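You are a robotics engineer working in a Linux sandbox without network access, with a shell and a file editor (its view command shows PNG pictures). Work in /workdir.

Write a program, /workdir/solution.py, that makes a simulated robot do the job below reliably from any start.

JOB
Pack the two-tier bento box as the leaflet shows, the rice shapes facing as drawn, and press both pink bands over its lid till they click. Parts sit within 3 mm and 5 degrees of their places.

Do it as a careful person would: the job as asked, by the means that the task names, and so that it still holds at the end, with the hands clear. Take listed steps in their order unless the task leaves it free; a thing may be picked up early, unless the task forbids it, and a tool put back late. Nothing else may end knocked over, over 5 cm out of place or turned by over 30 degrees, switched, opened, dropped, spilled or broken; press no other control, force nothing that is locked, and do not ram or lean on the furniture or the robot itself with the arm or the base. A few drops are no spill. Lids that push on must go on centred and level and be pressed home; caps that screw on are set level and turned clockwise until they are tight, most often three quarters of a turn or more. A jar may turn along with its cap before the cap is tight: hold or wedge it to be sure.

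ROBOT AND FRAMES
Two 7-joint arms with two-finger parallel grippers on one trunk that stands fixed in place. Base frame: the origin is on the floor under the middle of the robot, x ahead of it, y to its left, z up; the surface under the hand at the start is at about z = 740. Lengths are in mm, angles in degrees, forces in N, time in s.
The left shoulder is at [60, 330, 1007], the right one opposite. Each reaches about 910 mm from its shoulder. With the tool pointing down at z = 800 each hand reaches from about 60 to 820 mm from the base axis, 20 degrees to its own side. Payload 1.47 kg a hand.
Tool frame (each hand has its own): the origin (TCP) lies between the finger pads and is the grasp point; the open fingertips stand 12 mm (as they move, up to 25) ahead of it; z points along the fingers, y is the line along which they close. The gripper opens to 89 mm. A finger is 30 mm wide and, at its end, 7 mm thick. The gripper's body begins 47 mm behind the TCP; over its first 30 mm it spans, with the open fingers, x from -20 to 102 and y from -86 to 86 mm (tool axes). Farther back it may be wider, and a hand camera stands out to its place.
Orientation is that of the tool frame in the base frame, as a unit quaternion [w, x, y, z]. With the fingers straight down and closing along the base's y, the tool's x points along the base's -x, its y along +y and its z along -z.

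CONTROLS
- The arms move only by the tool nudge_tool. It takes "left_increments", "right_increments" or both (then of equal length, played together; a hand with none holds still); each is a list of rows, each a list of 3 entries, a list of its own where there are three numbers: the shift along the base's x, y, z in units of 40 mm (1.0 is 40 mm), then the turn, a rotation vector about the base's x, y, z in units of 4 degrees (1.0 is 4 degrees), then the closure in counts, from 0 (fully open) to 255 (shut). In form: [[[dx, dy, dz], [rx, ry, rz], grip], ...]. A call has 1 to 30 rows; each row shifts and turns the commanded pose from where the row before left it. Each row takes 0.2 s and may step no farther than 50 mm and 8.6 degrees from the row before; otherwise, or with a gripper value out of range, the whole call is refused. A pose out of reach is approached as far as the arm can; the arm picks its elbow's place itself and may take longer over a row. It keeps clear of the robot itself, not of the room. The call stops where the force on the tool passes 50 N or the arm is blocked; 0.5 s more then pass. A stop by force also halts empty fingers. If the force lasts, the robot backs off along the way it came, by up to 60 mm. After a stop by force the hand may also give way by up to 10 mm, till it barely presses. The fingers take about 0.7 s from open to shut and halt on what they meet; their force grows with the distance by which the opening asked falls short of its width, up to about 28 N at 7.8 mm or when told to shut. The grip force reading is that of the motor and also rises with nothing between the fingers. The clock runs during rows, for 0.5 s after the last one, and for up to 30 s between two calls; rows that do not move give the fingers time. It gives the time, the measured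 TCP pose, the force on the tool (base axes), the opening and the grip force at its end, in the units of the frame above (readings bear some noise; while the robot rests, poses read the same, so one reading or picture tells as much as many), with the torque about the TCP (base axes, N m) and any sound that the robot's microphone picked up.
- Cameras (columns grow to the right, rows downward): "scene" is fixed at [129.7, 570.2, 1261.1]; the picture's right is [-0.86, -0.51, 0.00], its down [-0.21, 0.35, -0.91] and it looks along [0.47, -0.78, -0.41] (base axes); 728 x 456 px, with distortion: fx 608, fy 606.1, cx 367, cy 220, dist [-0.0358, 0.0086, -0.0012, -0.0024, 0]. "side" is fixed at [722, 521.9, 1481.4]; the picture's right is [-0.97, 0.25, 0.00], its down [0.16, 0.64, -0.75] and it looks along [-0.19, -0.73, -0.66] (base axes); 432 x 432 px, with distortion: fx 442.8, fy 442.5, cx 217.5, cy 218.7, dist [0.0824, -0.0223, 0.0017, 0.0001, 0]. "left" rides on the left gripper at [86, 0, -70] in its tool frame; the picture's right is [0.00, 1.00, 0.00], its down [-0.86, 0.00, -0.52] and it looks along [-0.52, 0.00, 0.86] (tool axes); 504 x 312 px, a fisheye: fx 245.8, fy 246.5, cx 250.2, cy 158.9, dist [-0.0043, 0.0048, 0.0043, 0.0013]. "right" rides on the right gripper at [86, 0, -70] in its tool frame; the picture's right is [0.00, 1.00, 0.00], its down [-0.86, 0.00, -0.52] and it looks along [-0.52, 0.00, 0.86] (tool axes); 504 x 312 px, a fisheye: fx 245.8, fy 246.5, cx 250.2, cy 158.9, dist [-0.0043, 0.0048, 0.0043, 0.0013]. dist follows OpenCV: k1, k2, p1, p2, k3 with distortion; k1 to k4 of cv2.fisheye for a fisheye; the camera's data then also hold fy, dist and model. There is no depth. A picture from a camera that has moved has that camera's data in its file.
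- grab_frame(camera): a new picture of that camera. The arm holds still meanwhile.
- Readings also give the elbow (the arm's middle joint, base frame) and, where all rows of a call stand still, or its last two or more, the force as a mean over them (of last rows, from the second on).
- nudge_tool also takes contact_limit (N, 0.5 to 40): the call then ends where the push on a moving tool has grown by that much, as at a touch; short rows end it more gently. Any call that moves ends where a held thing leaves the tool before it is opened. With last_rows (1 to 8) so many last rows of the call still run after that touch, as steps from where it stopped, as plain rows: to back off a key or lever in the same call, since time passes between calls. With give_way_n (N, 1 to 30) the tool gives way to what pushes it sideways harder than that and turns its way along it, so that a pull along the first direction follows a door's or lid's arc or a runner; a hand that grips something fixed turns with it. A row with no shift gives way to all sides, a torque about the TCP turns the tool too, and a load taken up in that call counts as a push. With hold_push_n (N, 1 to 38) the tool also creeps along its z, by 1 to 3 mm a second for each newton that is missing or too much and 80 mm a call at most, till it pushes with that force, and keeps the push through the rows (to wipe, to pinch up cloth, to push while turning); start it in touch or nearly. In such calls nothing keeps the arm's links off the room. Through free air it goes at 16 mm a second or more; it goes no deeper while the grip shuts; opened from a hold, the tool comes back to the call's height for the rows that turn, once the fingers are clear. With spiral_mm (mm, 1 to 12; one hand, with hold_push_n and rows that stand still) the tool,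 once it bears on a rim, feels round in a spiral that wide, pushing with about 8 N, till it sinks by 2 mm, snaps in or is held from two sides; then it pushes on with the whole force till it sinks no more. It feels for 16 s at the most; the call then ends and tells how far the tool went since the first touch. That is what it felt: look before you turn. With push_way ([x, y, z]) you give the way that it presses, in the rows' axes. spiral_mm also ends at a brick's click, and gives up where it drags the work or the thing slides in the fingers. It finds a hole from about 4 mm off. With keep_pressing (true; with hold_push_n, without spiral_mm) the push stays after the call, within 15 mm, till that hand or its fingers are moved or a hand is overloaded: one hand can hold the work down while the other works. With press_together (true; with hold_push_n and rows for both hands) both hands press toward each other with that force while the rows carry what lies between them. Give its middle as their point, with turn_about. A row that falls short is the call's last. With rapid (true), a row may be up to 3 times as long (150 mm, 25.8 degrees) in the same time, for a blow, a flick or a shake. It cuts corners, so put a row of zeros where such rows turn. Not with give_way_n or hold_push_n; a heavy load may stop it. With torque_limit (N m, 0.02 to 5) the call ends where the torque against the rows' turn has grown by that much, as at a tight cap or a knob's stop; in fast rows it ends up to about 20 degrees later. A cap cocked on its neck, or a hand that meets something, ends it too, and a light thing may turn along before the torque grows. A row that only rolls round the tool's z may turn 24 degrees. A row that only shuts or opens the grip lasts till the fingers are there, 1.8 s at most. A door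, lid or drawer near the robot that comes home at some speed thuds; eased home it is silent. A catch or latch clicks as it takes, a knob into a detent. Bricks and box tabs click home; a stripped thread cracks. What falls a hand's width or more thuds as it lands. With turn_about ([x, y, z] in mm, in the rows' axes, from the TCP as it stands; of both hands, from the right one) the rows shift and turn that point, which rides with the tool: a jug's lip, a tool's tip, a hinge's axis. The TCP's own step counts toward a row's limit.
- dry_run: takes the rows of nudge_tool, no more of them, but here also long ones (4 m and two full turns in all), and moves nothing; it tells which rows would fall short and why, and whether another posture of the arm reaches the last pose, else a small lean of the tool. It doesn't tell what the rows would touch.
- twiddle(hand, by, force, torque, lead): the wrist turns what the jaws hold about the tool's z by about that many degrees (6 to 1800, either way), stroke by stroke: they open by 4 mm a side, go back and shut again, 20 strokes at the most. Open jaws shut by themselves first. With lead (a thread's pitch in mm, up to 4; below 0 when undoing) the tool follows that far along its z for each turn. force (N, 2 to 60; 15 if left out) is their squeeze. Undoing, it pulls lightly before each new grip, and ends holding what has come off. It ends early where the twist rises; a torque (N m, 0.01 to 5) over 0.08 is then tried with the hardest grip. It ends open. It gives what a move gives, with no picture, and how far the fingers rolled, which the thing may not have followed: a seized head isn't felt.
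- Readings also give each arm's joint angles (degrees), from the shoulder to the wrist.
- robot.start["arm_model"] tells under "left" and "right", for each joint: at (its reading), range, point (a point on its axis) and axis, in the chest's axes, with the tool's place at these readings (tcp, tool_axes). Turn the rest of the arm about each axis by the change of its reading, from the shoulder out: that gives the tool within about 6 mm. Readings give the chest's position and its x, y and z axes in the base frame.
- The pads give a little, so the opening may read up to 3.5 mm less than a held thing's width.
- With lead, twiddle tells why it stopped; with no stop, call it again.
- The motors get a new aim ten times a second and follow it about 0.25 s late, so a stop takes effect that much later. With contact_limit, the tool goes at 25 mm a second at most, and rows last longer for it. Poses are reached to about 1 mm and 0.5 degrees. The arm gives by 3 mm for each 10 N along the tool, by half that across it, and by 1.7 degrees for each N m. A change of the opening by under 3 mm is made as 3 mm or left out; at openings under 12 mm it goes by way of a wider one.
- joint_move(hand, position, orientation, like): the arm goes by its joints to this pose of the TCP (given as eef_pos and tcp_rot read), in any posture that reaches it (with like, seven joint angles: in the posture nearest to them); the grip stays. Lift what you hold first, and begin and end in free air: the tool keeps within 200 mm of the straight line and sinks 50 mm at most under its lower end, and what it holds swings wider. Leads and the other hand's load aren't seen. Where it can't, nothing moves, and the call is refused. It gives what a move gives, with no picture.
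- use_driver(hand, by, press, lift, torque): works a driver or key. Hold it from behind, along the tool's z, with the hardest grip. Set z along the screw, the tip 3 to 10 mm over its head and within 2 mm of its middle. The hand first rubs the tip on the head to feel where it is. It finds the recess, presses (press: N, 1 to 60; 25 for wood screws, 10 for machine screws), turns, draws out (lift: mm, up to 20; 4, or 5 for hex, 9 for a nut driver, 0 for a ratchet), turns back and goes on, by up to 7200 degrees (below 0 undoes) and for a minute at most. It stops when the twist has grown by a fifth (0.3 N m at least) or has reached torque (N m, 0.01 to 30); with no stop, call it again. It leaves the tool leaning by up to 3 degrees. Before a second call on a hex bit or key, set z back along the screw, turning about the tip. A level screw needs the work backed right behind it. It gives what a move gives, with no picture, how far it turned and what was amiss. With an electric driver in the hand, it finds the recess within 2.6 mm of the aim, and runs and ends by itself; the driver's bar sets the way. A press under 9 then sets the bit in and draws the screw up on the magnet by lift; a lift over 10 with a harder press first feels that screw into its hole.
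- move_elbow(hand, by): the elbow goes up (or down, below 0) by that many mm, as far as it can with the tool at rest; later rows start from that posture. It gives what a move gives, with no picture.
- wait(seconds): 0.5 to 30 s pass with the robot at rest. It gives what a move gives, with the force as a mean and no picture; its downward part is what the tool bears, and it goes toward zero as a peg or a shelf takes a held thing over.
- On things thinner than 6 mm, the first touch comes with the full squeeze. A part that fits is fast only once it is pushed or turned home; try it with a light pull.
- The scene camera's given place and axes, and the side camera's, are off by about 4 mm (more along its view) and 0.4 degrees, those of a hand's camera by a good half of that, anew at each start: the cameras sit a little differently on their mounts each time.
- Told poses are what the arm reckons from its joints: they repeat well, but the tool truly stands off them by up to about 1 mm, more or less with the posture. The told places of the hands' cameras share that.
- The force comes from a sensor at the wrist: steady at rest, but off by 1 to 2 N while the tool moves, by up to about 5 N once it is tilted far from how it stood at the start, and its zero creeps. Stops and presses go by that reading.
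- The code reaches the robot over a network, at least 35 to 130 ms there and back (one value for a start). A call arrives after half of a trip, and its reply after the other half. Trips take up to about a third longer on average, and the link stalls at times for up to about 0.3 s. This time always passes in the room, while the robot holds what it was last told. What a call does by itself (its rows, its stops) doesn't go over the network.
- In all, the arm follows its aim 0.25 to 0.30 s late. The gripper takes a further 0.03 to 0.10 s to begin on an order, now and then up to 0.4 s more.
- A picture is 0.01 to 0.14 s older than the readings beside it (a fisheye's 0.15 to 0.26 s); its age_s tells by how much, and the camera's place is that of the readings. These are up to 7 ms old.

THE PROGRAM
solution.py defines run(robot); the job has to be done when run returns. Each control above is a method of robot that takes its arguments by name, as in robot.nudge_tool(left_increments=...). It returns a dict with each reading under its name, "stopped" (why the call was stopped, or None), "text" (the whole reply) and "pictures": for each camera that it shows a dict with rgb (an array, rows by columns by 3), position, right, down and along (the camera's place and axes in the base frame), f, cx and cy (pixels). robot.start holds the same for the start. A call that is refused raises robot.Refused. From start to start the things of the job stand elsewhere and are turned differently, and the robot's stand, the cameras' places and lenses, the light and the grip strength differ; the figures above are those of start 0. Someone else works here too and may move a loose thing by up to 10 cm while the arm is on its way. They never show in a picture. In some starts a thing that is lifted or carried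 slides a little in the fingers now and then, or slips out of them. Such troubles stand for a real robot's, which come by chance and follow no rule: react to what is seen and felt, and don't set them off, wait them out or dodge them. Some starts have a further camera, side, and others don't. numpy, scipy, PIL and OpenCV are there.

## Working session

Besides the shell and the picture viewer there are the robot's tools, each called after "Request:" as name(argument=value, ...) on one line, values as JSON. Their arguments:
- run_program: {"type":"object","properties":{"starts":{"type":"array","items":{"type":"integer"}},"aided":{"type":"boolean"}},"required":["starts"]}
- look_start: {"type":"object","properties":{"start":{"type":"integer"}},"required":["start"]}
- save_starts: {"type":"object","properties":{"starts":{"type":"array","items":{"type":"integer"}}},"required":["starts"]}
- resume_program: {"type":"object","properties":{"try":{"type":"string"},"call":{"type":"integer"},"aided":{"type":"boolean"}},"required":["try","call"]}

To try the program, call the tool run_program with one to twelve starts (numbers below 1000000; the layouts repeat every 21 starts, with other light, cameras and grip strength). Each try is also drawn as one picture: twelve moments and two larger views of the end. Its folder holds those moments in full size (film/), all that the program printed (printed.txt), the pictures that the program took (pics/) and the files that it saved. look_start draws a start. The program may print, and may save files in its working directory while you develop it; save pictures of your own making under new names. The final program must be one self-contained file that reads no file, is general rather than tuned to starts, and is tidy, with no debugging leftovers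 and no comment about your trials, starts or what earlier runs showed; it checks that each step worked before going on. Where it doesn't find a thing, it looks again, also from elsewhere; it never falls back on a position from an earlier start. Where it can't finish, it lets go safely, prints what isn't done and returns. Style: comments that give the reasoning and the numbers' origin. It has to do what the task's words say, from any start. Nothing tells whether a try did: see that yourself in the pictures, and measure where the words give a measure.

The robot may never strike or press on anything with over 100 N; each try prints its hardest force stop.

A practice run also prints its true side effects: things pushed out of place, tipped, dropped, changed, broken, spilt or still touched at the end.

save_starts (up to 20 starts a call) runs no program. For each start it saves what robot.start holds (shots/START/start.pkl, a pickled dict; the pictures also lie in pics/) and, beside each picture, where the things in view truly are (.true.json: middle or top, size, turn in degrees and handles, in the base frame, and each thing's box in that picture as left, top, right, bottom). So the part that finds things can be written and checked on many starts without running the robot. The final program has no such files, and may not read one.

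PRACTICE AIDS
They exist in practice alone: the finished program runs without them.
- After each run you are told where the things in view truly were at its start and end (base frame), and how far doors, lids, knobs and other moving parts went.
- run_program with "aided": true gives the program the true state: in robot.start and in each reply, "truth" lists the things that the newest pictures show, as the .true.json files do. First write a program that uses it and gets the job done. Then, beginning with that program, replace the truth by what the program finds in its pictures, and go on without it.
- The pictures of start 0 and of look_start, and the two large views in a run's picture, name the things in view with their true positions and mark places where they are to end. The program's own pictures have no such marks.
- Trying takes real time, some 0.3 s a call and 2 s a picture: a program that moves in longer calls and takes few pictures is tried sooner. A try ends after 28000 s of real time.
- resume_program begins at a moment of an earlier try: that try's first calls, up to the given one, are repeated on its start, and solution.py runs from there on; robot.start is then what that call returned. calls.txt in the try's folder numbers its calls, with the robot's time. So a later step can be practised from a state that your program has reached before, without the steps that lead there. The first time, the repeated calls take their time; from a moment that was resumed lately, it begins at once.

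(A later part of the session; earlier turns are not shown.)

```bash
cd /workdir && wc src/*.py
```

```text
   93   346  2539 src/a_base.py
  161  1116  7973 src/b_shapes.py
  314  2290 17149 src/c_camera.py
  274  1950 15737 src/d_world.py
  302  1977 15497 src/e_arm.py
  188  1576 10189 src/f_grasps.py
  485  2774 24728 src/g_job.py
   75   318  4807 src/z_dev.py
 1892 12347 98619 total
```

```bash
cd /workdir && cat src/a_base.py src/b_shapes.py src/c_camera.py
```

```text
"""Packs the two-tier bento box as its leaflet shows.

The hand cameras survey the table and every part is fitted to its outline in the pictures. The
box is carried to a clear place that both arms reach. Each part is then fetched with a grasp that
is planned round its neighbours, set down on the way where it has to be gripped otherwise, put in
its place, measured there and corrected if need be. Lengths are in mm, angles in degrees, forces
in N; a pose is a 4 x 4 matrix in the base frame unless its name says otherwise.
"""
import itertools
from collections import namedtuple
from contextlib import contextmanager
from functools import lru_cache

import cv2
import numpy as np
from scipy import ndimage
from scipy.optimize import least_squares
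from scipy.sparse.csgraph import dijkstra
from scipy.spatial import ConvexHull, cKDTree
from scipy.spatial.transform import Rotation

TABLE = 740.0
UP = np.array([0.0, 0.0, 1.0])


class Setback(Exception):
    """A step did not work out; the job looks again and has another go."""


# ---------------------------------------------------------------------------------------- poses

def shift(x=0.0, y=0.0, z=0.0):
    pose = np.eye(4)
    pose[:3, 3] = x, y, z
    return pose


def turn(x=0.0, y=0.0, z=0.0):
    """The pose of a rotation vector."""
    pose = np.eye(4)
    pose[:3, :3] = cv2.Rodrigues(np.radians([x, y, z], dtype=float))[0]
    return pose


def inverse(pose):
    return np.linalg.inv(pose)


def carry(pose, points):
    return points @ pose[:3, :3].T + pose[:3, 3]


def unit(vectors):
    return vectors / np.maximum(np.linalg.norm(vectors, axis=-1, keepdims=True), 1e-9)


def rotation_between(a, b):
    """The rotation vector, in base axes, that turns pose a into pose b."""
    return Rotation.from_matrix(b[:3, :3] @ a[:3, :3].T).as_rotvec(degrees=True)


def angle_between(a, b):
    return np.degrees(np.arccos(np.clip(unit(a) @ unit(b), -1, 1)))


def distance(a, b):
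    return np.linalg.norm(a[:3, 3] - b[:3, 3])


def yaw_of(pose):
    return np.degrees(np.arctan2(pose[1, 0] - pose[0, 1], pose[0, 0] + pose[1, 1]))


def tilt_of(pose):
    return angle_between(pose[:3, 2], UP)


def wrap(angle, period=360):
    return (angle + period / 2) % period - period / 2


def about(point, rotation):
    """The motion that turns about a point."""
    return shift(*point) @ rotation @ shift(*-np.asarray(point))


def ramp(value, zero, one):
    return np.clip((value - zero) / (one - zero), 0, 1)


# Fingers straight down, closing along y.
DOWN = turn(y=180)


# --------------------------------------------------------------------------------------- shapes
# Each part is a few convex pieces, with its origin in the middle of its foot. The sizes were
# measured on the parts with the hand cameras and the jaws.

def prism(circles, levels):
    """Corners of the hull of circles (x, y, radius), at levels (z, how far drawn in)."""
    angles = np.radians(np.arange(0, 360, 11.25))
    points = np.array([(x + max(r - inset, 0) * np.cos(a), y + max(r - inset, 0) * np.sin(a), z)
                       for x, y, r in circles for z, inset in levels for a in angles])
    flat = len(levels) == 1
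    return points[ConvexHull(points[:, :2] if flat else points).vertices]


def slab(half_x, half_y, heights, round_by=0.0, x=0.0, y=0.0):
    corners = [(x + i * (half_x - round_by), y + j * (half_y - round_by), round_by)
               for i in (-1, 1) for j in (-1, 1)]
    return prism(corners, [(z, 0) for z in heights])


def lathe(profile):
    """A body of revolution from its (radius, z) pairs."""
    return prism([(0, 0, 50)], [(z, 50 - r) for r, z in profile])


def ball(radius, middle):
    """A ball whose middle stands so high over its flat foot."""
    rise = np.linspace(np.arcsin(-middle / radius), np.pi / 2, 14)
    return lathe(zip(radius * np.cos(rise), middle + radius * np.sin(rise)))


def walls(foot, rim):
    """Floor and 4 mm walls of the box or the tier."""
    return ([slab(87, 48, (foot, foot + 4))]
            + [slab(2, 48, (foot, rim), x=85 * s) for s in (-1, 1)]
            + [slab(87, 2, (foot, rim), y=46 * s) for s in (-1, 1)])


def skin(corners, step):
    """Points about a step apart all over a convex piece."""
    points = [corners]
    for triangle in corners[ConvexHull(corners).simplices]:
        n = int(np.ptp(triangle, axis=0).max() * 1.5 / step) + 1
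        i, j = np.triu_indices(n + 1)
        points.append(np.stack([i, j - i, n - j], 1) / n @ triangle)
    points = np.vstack(points)
    return points[np.unique(np.round(points / step), axis=0, return_index=True)[1]]


class Shape:
    """looks: (colour, piece) pairs whose outlines show in a picture. solids: what is in the way.
    section: the height at which the part is searched for. repeat: the turn after which it looks
    the same, 0 if it is round. sides: the turns that lay it on each side that it may fall on."""

    def __init__(self, looks, section, repeat, solids=None, sides=(), step=2.0):
        self.looks, self.section, self.repeat, self.sides = looks, section, repeat, sides
        self.solids = solids or [piece for _, piece in looks]
        self.bounds = np.array([(piece.min(0), piece.max(0)) for piece in self.solids])
        self.corners = np.vstack(self.solids)
        self.skin = np.vstack([skin(piece, step) for piece in self.solids])
        self.height = self.corners[:, 2].max()
        self.middle = np.array([0, 0, self.height / 2])
        self.radius = np.linalg.norm(self.corners[:, :2], axis=1).max()
        self.symmetries = [turn(z=yaw) for yaw in range(0, 360, repeat or 15)]


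RICE_LEVELS = [(0, 2.5), (1, .7), (3, 0), (23, 0), (25.2, .8), (26.2, 2.5)]
# The leaflet leans back by 30 degrees, and others stand in line with it. The origin is its
# lower right corner.
LEAFLETS = np.array([(x, y, z) for y in (0, 900) for x, z in ((0, 0), (150, 260), (170, 0))], float)

LYING, FLAT = turn(x=90), turn(y=90)

SHAPES = {
    'leaflets': Shape([], 0, 360, [LEAFLETS], step=7),
    'tray': Shape([('slate', slab(160, 87, (0, 9), 14))], 9, 180, step=4),
    'box': Shape([('red', slab(83.2, 45, (44,), 3))], 44, 180,
                 walls(0, 45) + [slab(11, 54, (1, 8), x=55 * s) for s in (-1, 1)]),
    'tier': Shape([('red', slab(83.2, 45, (50,), 3))], 50, 180, walls(6, 51) + [slab(82, 43, (0, 6))]),
    'lid': Shape([('red', slab(24, 7, (14, 39), 1.5)), ('black', slab(87, 48, (6, 14), 5))], 30, 180,
                 [slab(24, 7, (14, 39)), slab(87, 48, (0, 15))]),
    'band': Shape([('pink', slab(11, 53, (92, 100)))]
                  + [('pink', slab(11, 2, (0, 92), y=51 * s)) for s in (-1, 1)], 96, 180, sides=[FLAT]),
    'divider': Shape([('green', slab(2, 43.5, (0, 33)))], 28, 180, sides=[FLAT, LYING]),
    'rack': Shape([], 0, 180, [slab(85, 32, (0, 8)), slab(85, 32, (8, 20))]),
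    # Two lobes and a tip; the tip points along -y.
    'heart': Shape([('rose', prism([(10.3 * s, 8.3, 12), (0, -15.7, 4.7)], RICE_LEVELS)) for s in (-1, 1)],
                   16, 360, sides=[LYING @ turn(z=roll) for roll in (-50.6, 50.6, 180)]),
    # The origin is under its red dot, and one corner points along +y.
    'triangle': Shape([('white', prism([(-14.2, -8.2, 8.5), (14.2, -8.2, 8.5), (0, 16.4, 8.5)], RICE_LEVELS)),
                       ('red', lathe([(5, 26), (5, 26.4)]))], 16, 120, sides=[LYING]),
    'cup': Shape([('orange', lathe([(14.7, 0), (20.2, 20)]))], 15, 0, sides=[turn(x=75)]),
    'roll': Shape([('yellow', lathe([(16.5, 0), (17.6, 1.2), (17.6, 24.6), (16.5, 25.8)]))], 16, 0, sides=[LYING]),
    'pot': Shape([('blue', lathe([(14.7, 18), (14.7, 27), (13.7, 28)])), ('sauce', lathe([(12, 0), (12, 18)]))],
                 22, 0, sides=[turn(x=82)]),
    'fish cake': Shape([('white', lathe([(16, 0), (16.9, 1), (16.9, 19), (16, 20)]))], 15, 0, sides=[LYING]),
    'tomato': Shape([('tomato', ball(12.9, 12))], 13, 0),
    'meatball': Shape([('brown', ball(13.2, 12.3))], 13, 0),
}
# A divider is also the same upside down.
SHAPES['divider'].symmetries += [shift(z=33) @ turn(x=180), shift(z=33) @ turn(y=180)]
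BALLS = ('tomato', 'meatball')
FOOD = ('roll', 'cup', 'pot', 'heart', 'triangle', 'fish cake') + BALLS


class Thing:
    def __init__(self, kind, pose):
        self.kind, self.shape, self.pose = kind, SHAPES[kind], pose
        self.score = 0.0
        # Pictures taken since it last moved.
        self.pictures = []
        # The carries that were begun on it where it stands.
        self.tried = []
        # Whether it was found in the same place twice running.
        self.steady = False
        # Whether it has fallen since it was last seen.
        self.fell = False
        # Parts that sit in it without play, and so help to measure it.
        self.riders = []
        self.skinned = None, None

    @property
    def skin(self):
        """Points all over it, and their lowest and highest coordinates."""
        if self.skinned[0] is not self.pose:
            points = carry(self.pose, self.shape.skin)
            self.skinned = self.pose, (points, points.min(0), points.max(0))
        return self.skinned[1]

    @property
    def middle(self):
        return carry(self.pose, self.shape.middle)


# ---------------------------------------------------------------------------------- the gripper

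def tip_ahead(opening):
    """How far the fingertips stand ahead of the TCP: the fingers swing on 55 mm links."""
    return np.sqrt(55 ** 2 - (opening / 2 - 8.93) ** 2) - 29.94


@lru_cache(maxsize=None)
def hand_boxes(opening):
    """Low and high corners of boxes round the gripper, in the tool frame, as the other hand's
    camera shows it. The first eight are the fingers and their links."""
    pad, tip = opening / 2, tip_ahead(opening)
    finger = [((-15.5, pad, tip - 40), (15.5, pad + 7, tip)),
              ((-8, pad, tip - 42), (8, pad + 13.2, tip - 7.5)),
              ((-15, pad, tip - 64), (15, pad + 17, tip - 40)),
              ((-8, pad, -90), (8, 55 + .36 * opening, tip - 50))]
    mirrored = [((x0, -y1, z0), (x1, -y0, z1)) for (x0, y0, z0), (x1, y1, z1) in finger]
    body = [((-25, -53, -100), (31, 53, -47)), ((-38, -55, -180), (38, 55, -100)),
            ((-40, -40, -303), (40, 40, -180)), ((-57, -17, -123), (-30, 17, -80))]
    camera = [((73, -15, -101), (112, 15, -63)), ((30, -6, -128), (85, 6, -85))]
    return np.array(finger + mirrored + body + camera)


def box_corners(boxes):
    pick = np.array(list(itertools.product((0, 1), repeat=3)))
    return boxes[:, pick, np.arange(3)]


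# ------------------------------------------------------------------------------------- pictures

# Colours after white balance, as angle and length of (log R/G, log B/G) and as brightness:
# (hue, its spread, least and most length, least and most brightness), read off the parts.
COLOURS = {
    'red': (-3, 11, .40, 9, 20, 999),
    'tomato': (-8, 9, .60, 9, 50, 999),
    'orange': (-27, 14, .58, 9, 30, 999),
    'brown': (-25, 19, -1, .85, -99, 999),
    'yellow': (-78, 18, .55, 9, 40, 999),
    'green': (-128, 32, .25, 9, 15, 999),
    'blue': (122, 30, .50, 9, 30, 999),
    'slate': (130, 40, .08, .50, 25, 200),
    'pink': (19, 15, .17, 9, 50, 999),
    'rose': (12, 13, .17, .9, 40, 999),
    'white': (0, 999, -1, .24, 80, 999),
    'black': (0, 999, -1, .20, -99, 85),
    'sauce': (0, 999, -1, 9, -99, 36),
}
# The camera's nominal place on the gripper; the columns are the picture's right, down and along.
MOUNT = shift(86, 0, -70) @ turn(y=-31.16) @ turn(z=90)
# Edges of one open finger that show against anything (tool frame), and how many points on each.
FINGER_EDGES = [((-10.99, 44.83, 11.74), (9.01, 44.74, 11.63), 20),
                ((-13.92, 44.43, 7.01), (-13.43, 44.20, -17.97), 24),
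                ((16.35, 51.18, 9.12), (16.87, 50.85, 1.16), 10),
                ((10.75, 56.38, -7.17), (11.45, 55.89, -19.17), 14),
                ((15.08, 50.00, 11.35), (15.04, 47.80, 11.36), 5)]


def fisheye(lens, points):
    """Pixels of points in the camera's own frame."""
    across = np.maximum(np.hypot(points[..., 0], points[..., 1]), 1e-9)
    angle = np.arctan2(across, points[..., 2])
    square, k = angle * angle, lens['dist']
    scale = angle * (1 + square * (k[0] + square * (k[1] + square * (k[2] + square * k[3])))) / across
    return np.stack([lens['f'] * scale * points[..., 0] + lens['cx'],
                     lens['fy'] * scale * points[..., 1] + lens['cy']], -1)


def sample(image, pixels):
    pixels = pixels.astype(np.float32)
    return cv2.remap(image, pixels[..., 0], pixels[..., 1], cv2.INTER_LINEAR)


def peak(rows, index):
    """Where the parabola through each row's entry and its two neighbours peaks."""
    index = np.clip(index, 1, rows.shape[1] - 2)
    a, b, c = (rows[np.arange(len(rows)), index + i] for i in (-1, 0, 1))
    return index + np.clip((a - c) / (2 * np.minimum(a - 2 * b + c, -1e-6)), -1, 1)


def find_mount(frames):
    """The camera's true place on the gripper, from where the open fingers show. In the mean of
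    many frames the room blurs away and the dark fingers stay sharp."""
    grey = np.mean([frame['rgb'].mean(2) for frame in frames], 0)
    edges = [(np.linspace(a, b, n) * (1, s, 1), s) for s in (-1, 1) for a, b, n in FINGER_EDGES]
    points = np.vstack([p for p, _ in edges])
    along = np.vstack([np.gradient(p, axis=0) for p, _ in edges])
    middles = np.vstack([np.tile((5, 47 * s, -5), (len(p), 1)) for p, s in edges])

    def mount(error):
        return MOUNT @ shift(*error[:3]) @ turn(*-error[3:])

    def pixels(error, which=points):
        return fisheye(frames[0], carry(inverse(mount(error)), which))

    error = np.zeros(6)
    for reach in (14, 6, 3, 2):
        at = pixels(error)
        normal = unit(pixels(error, points + along) - at)[:, ::-1] * (-1, 1)
        normal *= np.sign(((at - pixels(error, middles)) * normal).sum(1))[:, None]
        steps = np.arange(-reach - 1, reach + 1.1, .25)
        line = at[:, None] + normal[:, None] * steps[:, None]
        profile = ndimage.map_coordinates(grey, [line[..., 1], line[..., 0]])
        rise = profile[:, 6:] - profile[:, :-6]
        seen = at + normal * (steps[3] + .25 * peak(rise, rise.argmax(1)))[:, None]
        # Mounts are off by about 2.5 mm and 0.25 degrees; edges are good to 0.6 px.
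        error = least_squares(lambda e: np.r_[((pixels(e) - seen) * normal).sum(1),
                                              .6 * e[:3] / 2.5, .6 * e[3:] / .25],
                              error, loss='soft_l1', f_scale=.5).x
    return mount(error)


def find_white(frames):
    """Gains that make paper and plaster neutral. They are the pale things that stand behind the
    parts; glare on the wood would mislead."""
    behind = np.mgrid[900:1400:15, -700:600:15, TABLE:TABLE + 1].reshape(3, -1).T
    pale = []
    for frame in frames:
        pixels = fisheye(frame, carry(inverse(frame['tool'] @ MOUNT), behind))
        inside = (np.abs(pixels - (250, 100)) < (215, 92)).all(1)
        pale.append(frame['rgb'][tuple(pixels[inside, ::-1].astype(int).T)] + 1.0)
    pale = np.vstack(pale)
    pale = pale[(pale.min(1) > .7 * pale.max(1)) & (pale.max(1) < 250) & (pale.min(1) > 100)]
    return np.median(pale.mean(1, keepdims=True) / pale, 0) if len(pale) > 30 else np.ones(3)


class View:
    """What a hand's camera has before it, with the tool at a pose and the jaws at an opening."""

    def __init__(self, lens, tool, opening, mount):
        self.lens, self.tool = lens, tool
        self.eye, self.to_camera = (tool @ mount)[:3, 3], inverse(tool @ mount)
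        # The lens lights a circle of 265 px; the fingers and the gripper's body hide the rest.
        self.clear = np.zeros(lens['rgb'].shape[:2], np.uint8)
        cv2.circle(self.clear, (round(lens['cx']), round(lens['cy'])), 255, 1, -1)
        self.clear[:2] = self.clear[292:] = self.clear[:, :3] = self.clear[:, -3:] = 0
        for box in box_corners(hand_boxes(round(opening))[:8]):
            self.paint(self.clear, carry(tool, box), 0, 2)

    def pixels(self, points):
        return fisheye(self.lens, carry(self.to_camera, points))

    def outline(self, corners, step):
        """Points a step apart on a convex piece's outline, with their outward normals."""
        rays = corners - self.eye
        ahead = unit(unit(rays).mean(0))
        right = unit(np.cross(ahead, (.31, .89, .33)))
        flat = rays @ np.array([right, np.cross(ahead, right)]).T / np.maximum(rays @ ahead, 1)[:, None]
        loop = corners[cv2.convexHull(flat.astype(np.float32), returnPoints=False)[:, 0]]
        sides = np.roll(loop, -1, 0) - loop
        # Lengths as they show: a side that runs along the ray gets no points.
        lengths = np.linalg.norm(np.cross(sides, unit(loop - self.eye)), axis=1) + 1e-9
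        ends = np.cumsum(lengths)
        at = np.arange(min(step, ends[-1]) / 2, ends[-1], step)
        side = np.searchsorted(ends, at)
        points = loop[side] + sides[side] * (1 - (ends[side] - at) / lengths[side])[:, None]
        return points, unit(np.cross(sides[side], points - self.eye))

    def paint(self, mask, corners, value, grow):
        points, _ = self.outline(corners, 3)
        if carry(self.to_camera, points)[:, 2].max() > 0:
            polygon = [np.round(self.pixels(points)).astype(np.int32)]
            cv2.fillPoly(mask, polygon, value)
            cv2.polylines(mask, polygon, True, value, 2 * grow)

    def shows(self, points):
        pixels = np.round(self.pixels(points)).astype(int)
        rows, columns = self.clear.shape
        return self.clear[np.clip(pixels[..., 1], 0, rows - 1), np.clip(pixels[..., 0], 0, columns - 1)] > 0


class Picture(View):
    """A hand camera's frame, to which the tool's pose and opening of that moment were added."""

    def __init__(self, frame, mount, white):
        super().__init__(frame, frame['tool'], frame['opening'], mount)
        self.rgb = (frame['rgb'] * white).astype(np.float32)
        smooth = cv2.GaussianBlur(self.rgb, (0, 0), .7)
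        logs = np.log(smooth + 8)
        a, b = logs[..., 0] - logs[..., 1], logs[..., 2] - logs[..., 1]
        self.hue, self.vivid, self.bright = np.degrees(np.arctan2(b, a)), np.hypot(a, b), smooth.max(2)
        self.shares = {}

    def unlike_wood(self, brown):
        """The meatball has the wood's hue, but it is speckled, and by 0.1 to 0.3 more vivid than
        the wood round it, which stays under 0.4."""
        vivid = np.where(brown, np.minimum(self.vivid, .4), 0)
        around = cv2.resize(cv2.medianBlur((255 * vivid[::4, ::4]).astype(np.uint8), 25), vivid.shape[::-1]) / 255
        around = np.maximum(around, np.median(vivid[brown]) if brown.any() else 0)
        grey = np.log(self.rgb.sum(2) + 24)
        speckle = np.abs(cv2.GaussianBlur(grey, (0, 0), 1) - cv2.GaussianBlur(grey, (0, 0), 2.5))
        speckle = cv2.GaussianBlur(np.minimum(speckle, .08), (0, 0), 1.5)
        return np.sqrt(ramp(cv2.GaussianBlur(self.vivid, (0, 0), 1) - around, 0, .15) * ramp(speckle, .005, .04))

    def share(self, colour):
        """How much each pixel is of that colour, 0 to 1."""
        if colour not in self.shares:
            hue, spread, dull, vivid, dark, bright = COLOURS[colour]
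            share = ramp(np.abs(wrap(self.hue - hue)), 1.3 * spread, .7 * spread)
            share *= ramp(self.vivid, dull - .05, dull + .05) * ramp(self.vivid, vivid + .05, vivid - .05)
            share *= ramp(self.bright, dark - 12, dark + 12) * ramp(self.bright, bright + 12, bright - 12)
            if colour == 'brown':
                share *= self.unlike_wood(share > .5)
            if colour == 'white':
                # Glare makes the wood and the tray pale too, but seldom quite as pale.
                share *= ramp(self.vivid, .35, .07) * (1 - self.share('slate') * ramp(self.bright, 175, 145))
            self.shares[colour] = share.astype(np.float32)
        return self.shares[colour]


def hidden(points, eye, things, grow=.5):
    """Which points have one of the things between them and the eye."""
    result = np.zeros(len(points), bool)
    for thing in things:
        to_thing = inverse(thing.pose)
        start = carry(to_thing, points)[:, None]
        way = carry(to_thing, eye) - start
        way = np.where(np.abs(way) < 1e-6, 1e-6, way)
        low = (thing.shape.bounds[:, 0] - grow - start) / way
        high = (thing.shape.bounds[:, 1] + grow - start) / way
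        enter, leave = np.minimum(low, high).max(2), np.maximum(low, high).min(2)
        result |= ((np.maximum(enter, .01) < leave) & (enter < 1)).any(1)
    return result


# ------------------------------------------------------------------------------------- fitting

# How far a fit may stray from its start: x, y, z, then the turns about them.
STANDING = np.array([30, 30, .02, .02, .02, 60])
ROUGH = np.array([30, 30, 2, .02, .02, 60])
FREE = np.array([30, 30, 10, 25, 25, 60])
# Between the pads a thing slides as its weight pulls it.
IN_HAND = np.array([.3, .3, 8, .1, .1, .1])
NEARLY_STANDING = np.array([30, 30, .7, .02, .02, 60])
# Brightness counts half as much as colour, since shadows and glare make edges too.
EDGE_WEIGHTS = (np.eye(3) - .5 / 3).astype(np.float32)


def visible_outline(thing, pose, picture, others):
    """For each colour the points of a thing's outline that a picture shows, with normals."""
    for rider in thing.riders:
        yield from visible_outline(rider, pose @ inverse(thing.pose) @ rider.pose, picture, others)
    others = [other for other in others if other is not thing]
    pieces = [(colour, carry(pose, piece)) for colour, piece in thing.shape.looks]
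    step = np.clip(thing.shape.radius / 12, 2, 8)
    outlines = [picture.outline(piece, step) for _, piece in pieces]
    for i, ((colour, _), (points, normals)) in enumerate(zip(pieces, outlines)):
        keep = picture.shows(points + 2 * normals) & picture.shows(points)
        if not keep.any():
            continue
        keep &= ~hidden(points, picture.eye, others)
        probes = picture.pixels(points + normals)
        for j, (loop, _) in enumerate(outlines):
            # A piece that stands on another colour keeps its outline there.
            if j != i and (pieces[j][0] == colour or j < i):
                polygon = picture.pixels(loop).astype(np.float32)
                keep &= [cv2.pointPolygonTest(polygon, tuple(p), False) < 0 for p in probes.tolist()]
        if keep.any():
            yield colour, points[keep], normals[keep]


def find_edges(picture, colour, points, normals, reach):
    """Looks across an outline, up to reach px, for the step from a colour to anything else.
    Returns the offsets in px, px per mm, how well each step fits, and the colour's step at the
    outline itself, both 0 to 1."""
    at = picture.pixels(points)
    across = picture.pixels(points + normals) - at
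    scale = np.linalg.norm(across, axis=1)
    steps = np.arange(-reach - 6, reach + 6.1, .5)
    line = at[:, None] + unit(across)[:, None] * steps[:, None]
    rise = ndimage.gaussian_filter1d(sample(picture.rgb, line), 1.4, axis=1, order=1)
    # Highlights on the black rims outshine the lining's edge, so there only a fall in red counts.
    rise = np.maximum(rise @ (-1, .5, .5), 0) if colour == 'red' else np.linalg.norm(rise @ EDGE_WEIGHTS, axis=2)
    rise, steps = 2 * rise[:, 12:-12], steps[12:-12]
    share = ndimage.uniform_filter1d(sample(picture.share(colour), line), 5, axis=1)
    # Colours are compared 2 px to either side; the meatball's speckle takes 5 px to fade.
    apart = 10 if colour == 'brown' else 4
    inside, outside = (share[:, 12 + way:12 + way + len(steps)] for way in (-4, apart))
    contrast = .15 + .25 * inside + .6 * np.maximum(inside - outside, 0)
    crest = rise >= ndimage.maximum_filter1d(rise, 3, axis=1)
    crest[:, [0, -1]] = False
    merit = crest * np.sqrt(rise) * contrast * np.exp(-.5 * (steps / reach) ** 2)
    best, rows = merit.argmax(1), np.arange(len(at))
    quality = crest[rows, best] * ramp(rise[rows, best], 1, 9) * contrast[rows, best]
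    return steps[0] + .5 * peak(rise, best), scale, quality, (inside - outside)[:, len(steps) // 2]


class Fit:
    """edges: the share of the outline that lies on an edge. contrast: how much more of the
    thing's colour shows just inside the outline than just outside. points: how many were seen."""

    def __init__(self, pose, edges=0.0, contrast=0.0, points=0):
        self.pose, self.edges, self.contrast, self.points = pose, edges, contrast, points
        self.merit = max(contrast, 0) * edges ** .5


def fit(thing, start, pictures, others, freedom, reaches=(6, 4, 2.5, 2, 2), anchor=None):
    """Moves a pose until the thing's outlines lie on edges. The arm's told pose errs by about
    0.5 mm and 0.3 degrees, so the thing may show a little aside in each picture. It may not in
    the anchor picture: the pose then holds for the tool as it stood for that one."""
    # A cup is modelled as solid, but a ball shows in it.
    harmless = ('leaflets', 'tray') + ('cup',) * (thing.kind in BALLS)
    others = [o for o in others if o.kind not in harmless and distance(o.pose, start) < o.shape.radius + 220]
    slack = [.01 if p is anchor else .5 + .005 * np.linalg.norm(p.eye - start[:3, 3]) for p in pictures]
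    prior = np.diag(np.r_[freedom, np.repeat(slack, 3)] ** -2.0)
    pose, moved = start, np.zeros(len(prior))
    for reach in reaches:
        middle, rows = carry(pose, thing.shape.middle), []
        for i, picture in enumerate(pictures):
            aside = slice(6 + 3 * i, 9 + 3 * i)
            for colour, points, normals in visible_outline(thing, shift(*moved[aside]) @ pose, picture, others):
                offset, scale, quality, contrast = find_edges(picture, colour, points, normals, reach)
                slope = np.zeros((len(points), len(moved)))
                slope[:, :3] = slope[:, aside] = normals
                slope[:, 3:6] = np.radians(np.cross(points - middle, normals))
                rows.append(np.c_[offset, quality, contrast, scale, slope * scale[:, None]])
        if not rows:
            return Fit(pose)
        rows = np.vstack(rows)
        (offset, quality, contrast, scale), slope, step = rows.T[:4], rows[:, 4:], np.zeros(len(moved))
        for spread in np.array([1, .6, .35, .25]) * reach:
            # Neighbouring points share their errors, so each counts as good to 2 px only.
            weight = quality / (1 + ((offset - slope @ step) / spread) ** 2) / 4
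            step = np.linalg.solve(slope.T * weight @ slope + prior, slope.T * weight @ offset - prior @ moved)
        moved += step
        pose = shift(*step[:3]) @ about(middle, turn(*step[3:6])) @ pose
    if not thing.shape.repeat:
        pose = pose @ turn(z=-yaw_of(inverse(start) @ pose))
    on_edge = quality * np.exp(-.5 * ((offset - slope @ step) / np.maximum(.7, .5 * scale)) ** 2)
    return Fit(pose, on_edge.mean(), contrast.sum() / (len(rows) + 10), len(rows))


def uncertainty(thing, view, others):
    """By how many mm a fit of a standing thing may err in a view. Points are good to 1.5 px each,
    but the thing's height and all its edges may also be off together, by 0.7 mm."""
    known = np.diag(np.array([4, 4, .7, 4, .7]) ** -2.0)
    for _, points, normals in visible_outline(thing, thing.pose, view, others):
        lever = np.cross(points - thing.middle, normals)[:, 2] / 70
        scale = view.lens['f'] / np.linalg.norm(points - view.eye, axis=1) / 1.5
        rows = np.c_[normals, lever, np.ones(len(points))] * scale[:, None]
        known = known + rows.T @ rows
    return np.sqrt(np.diag(inverse(known))[[0, 1, 3]].sum())
```

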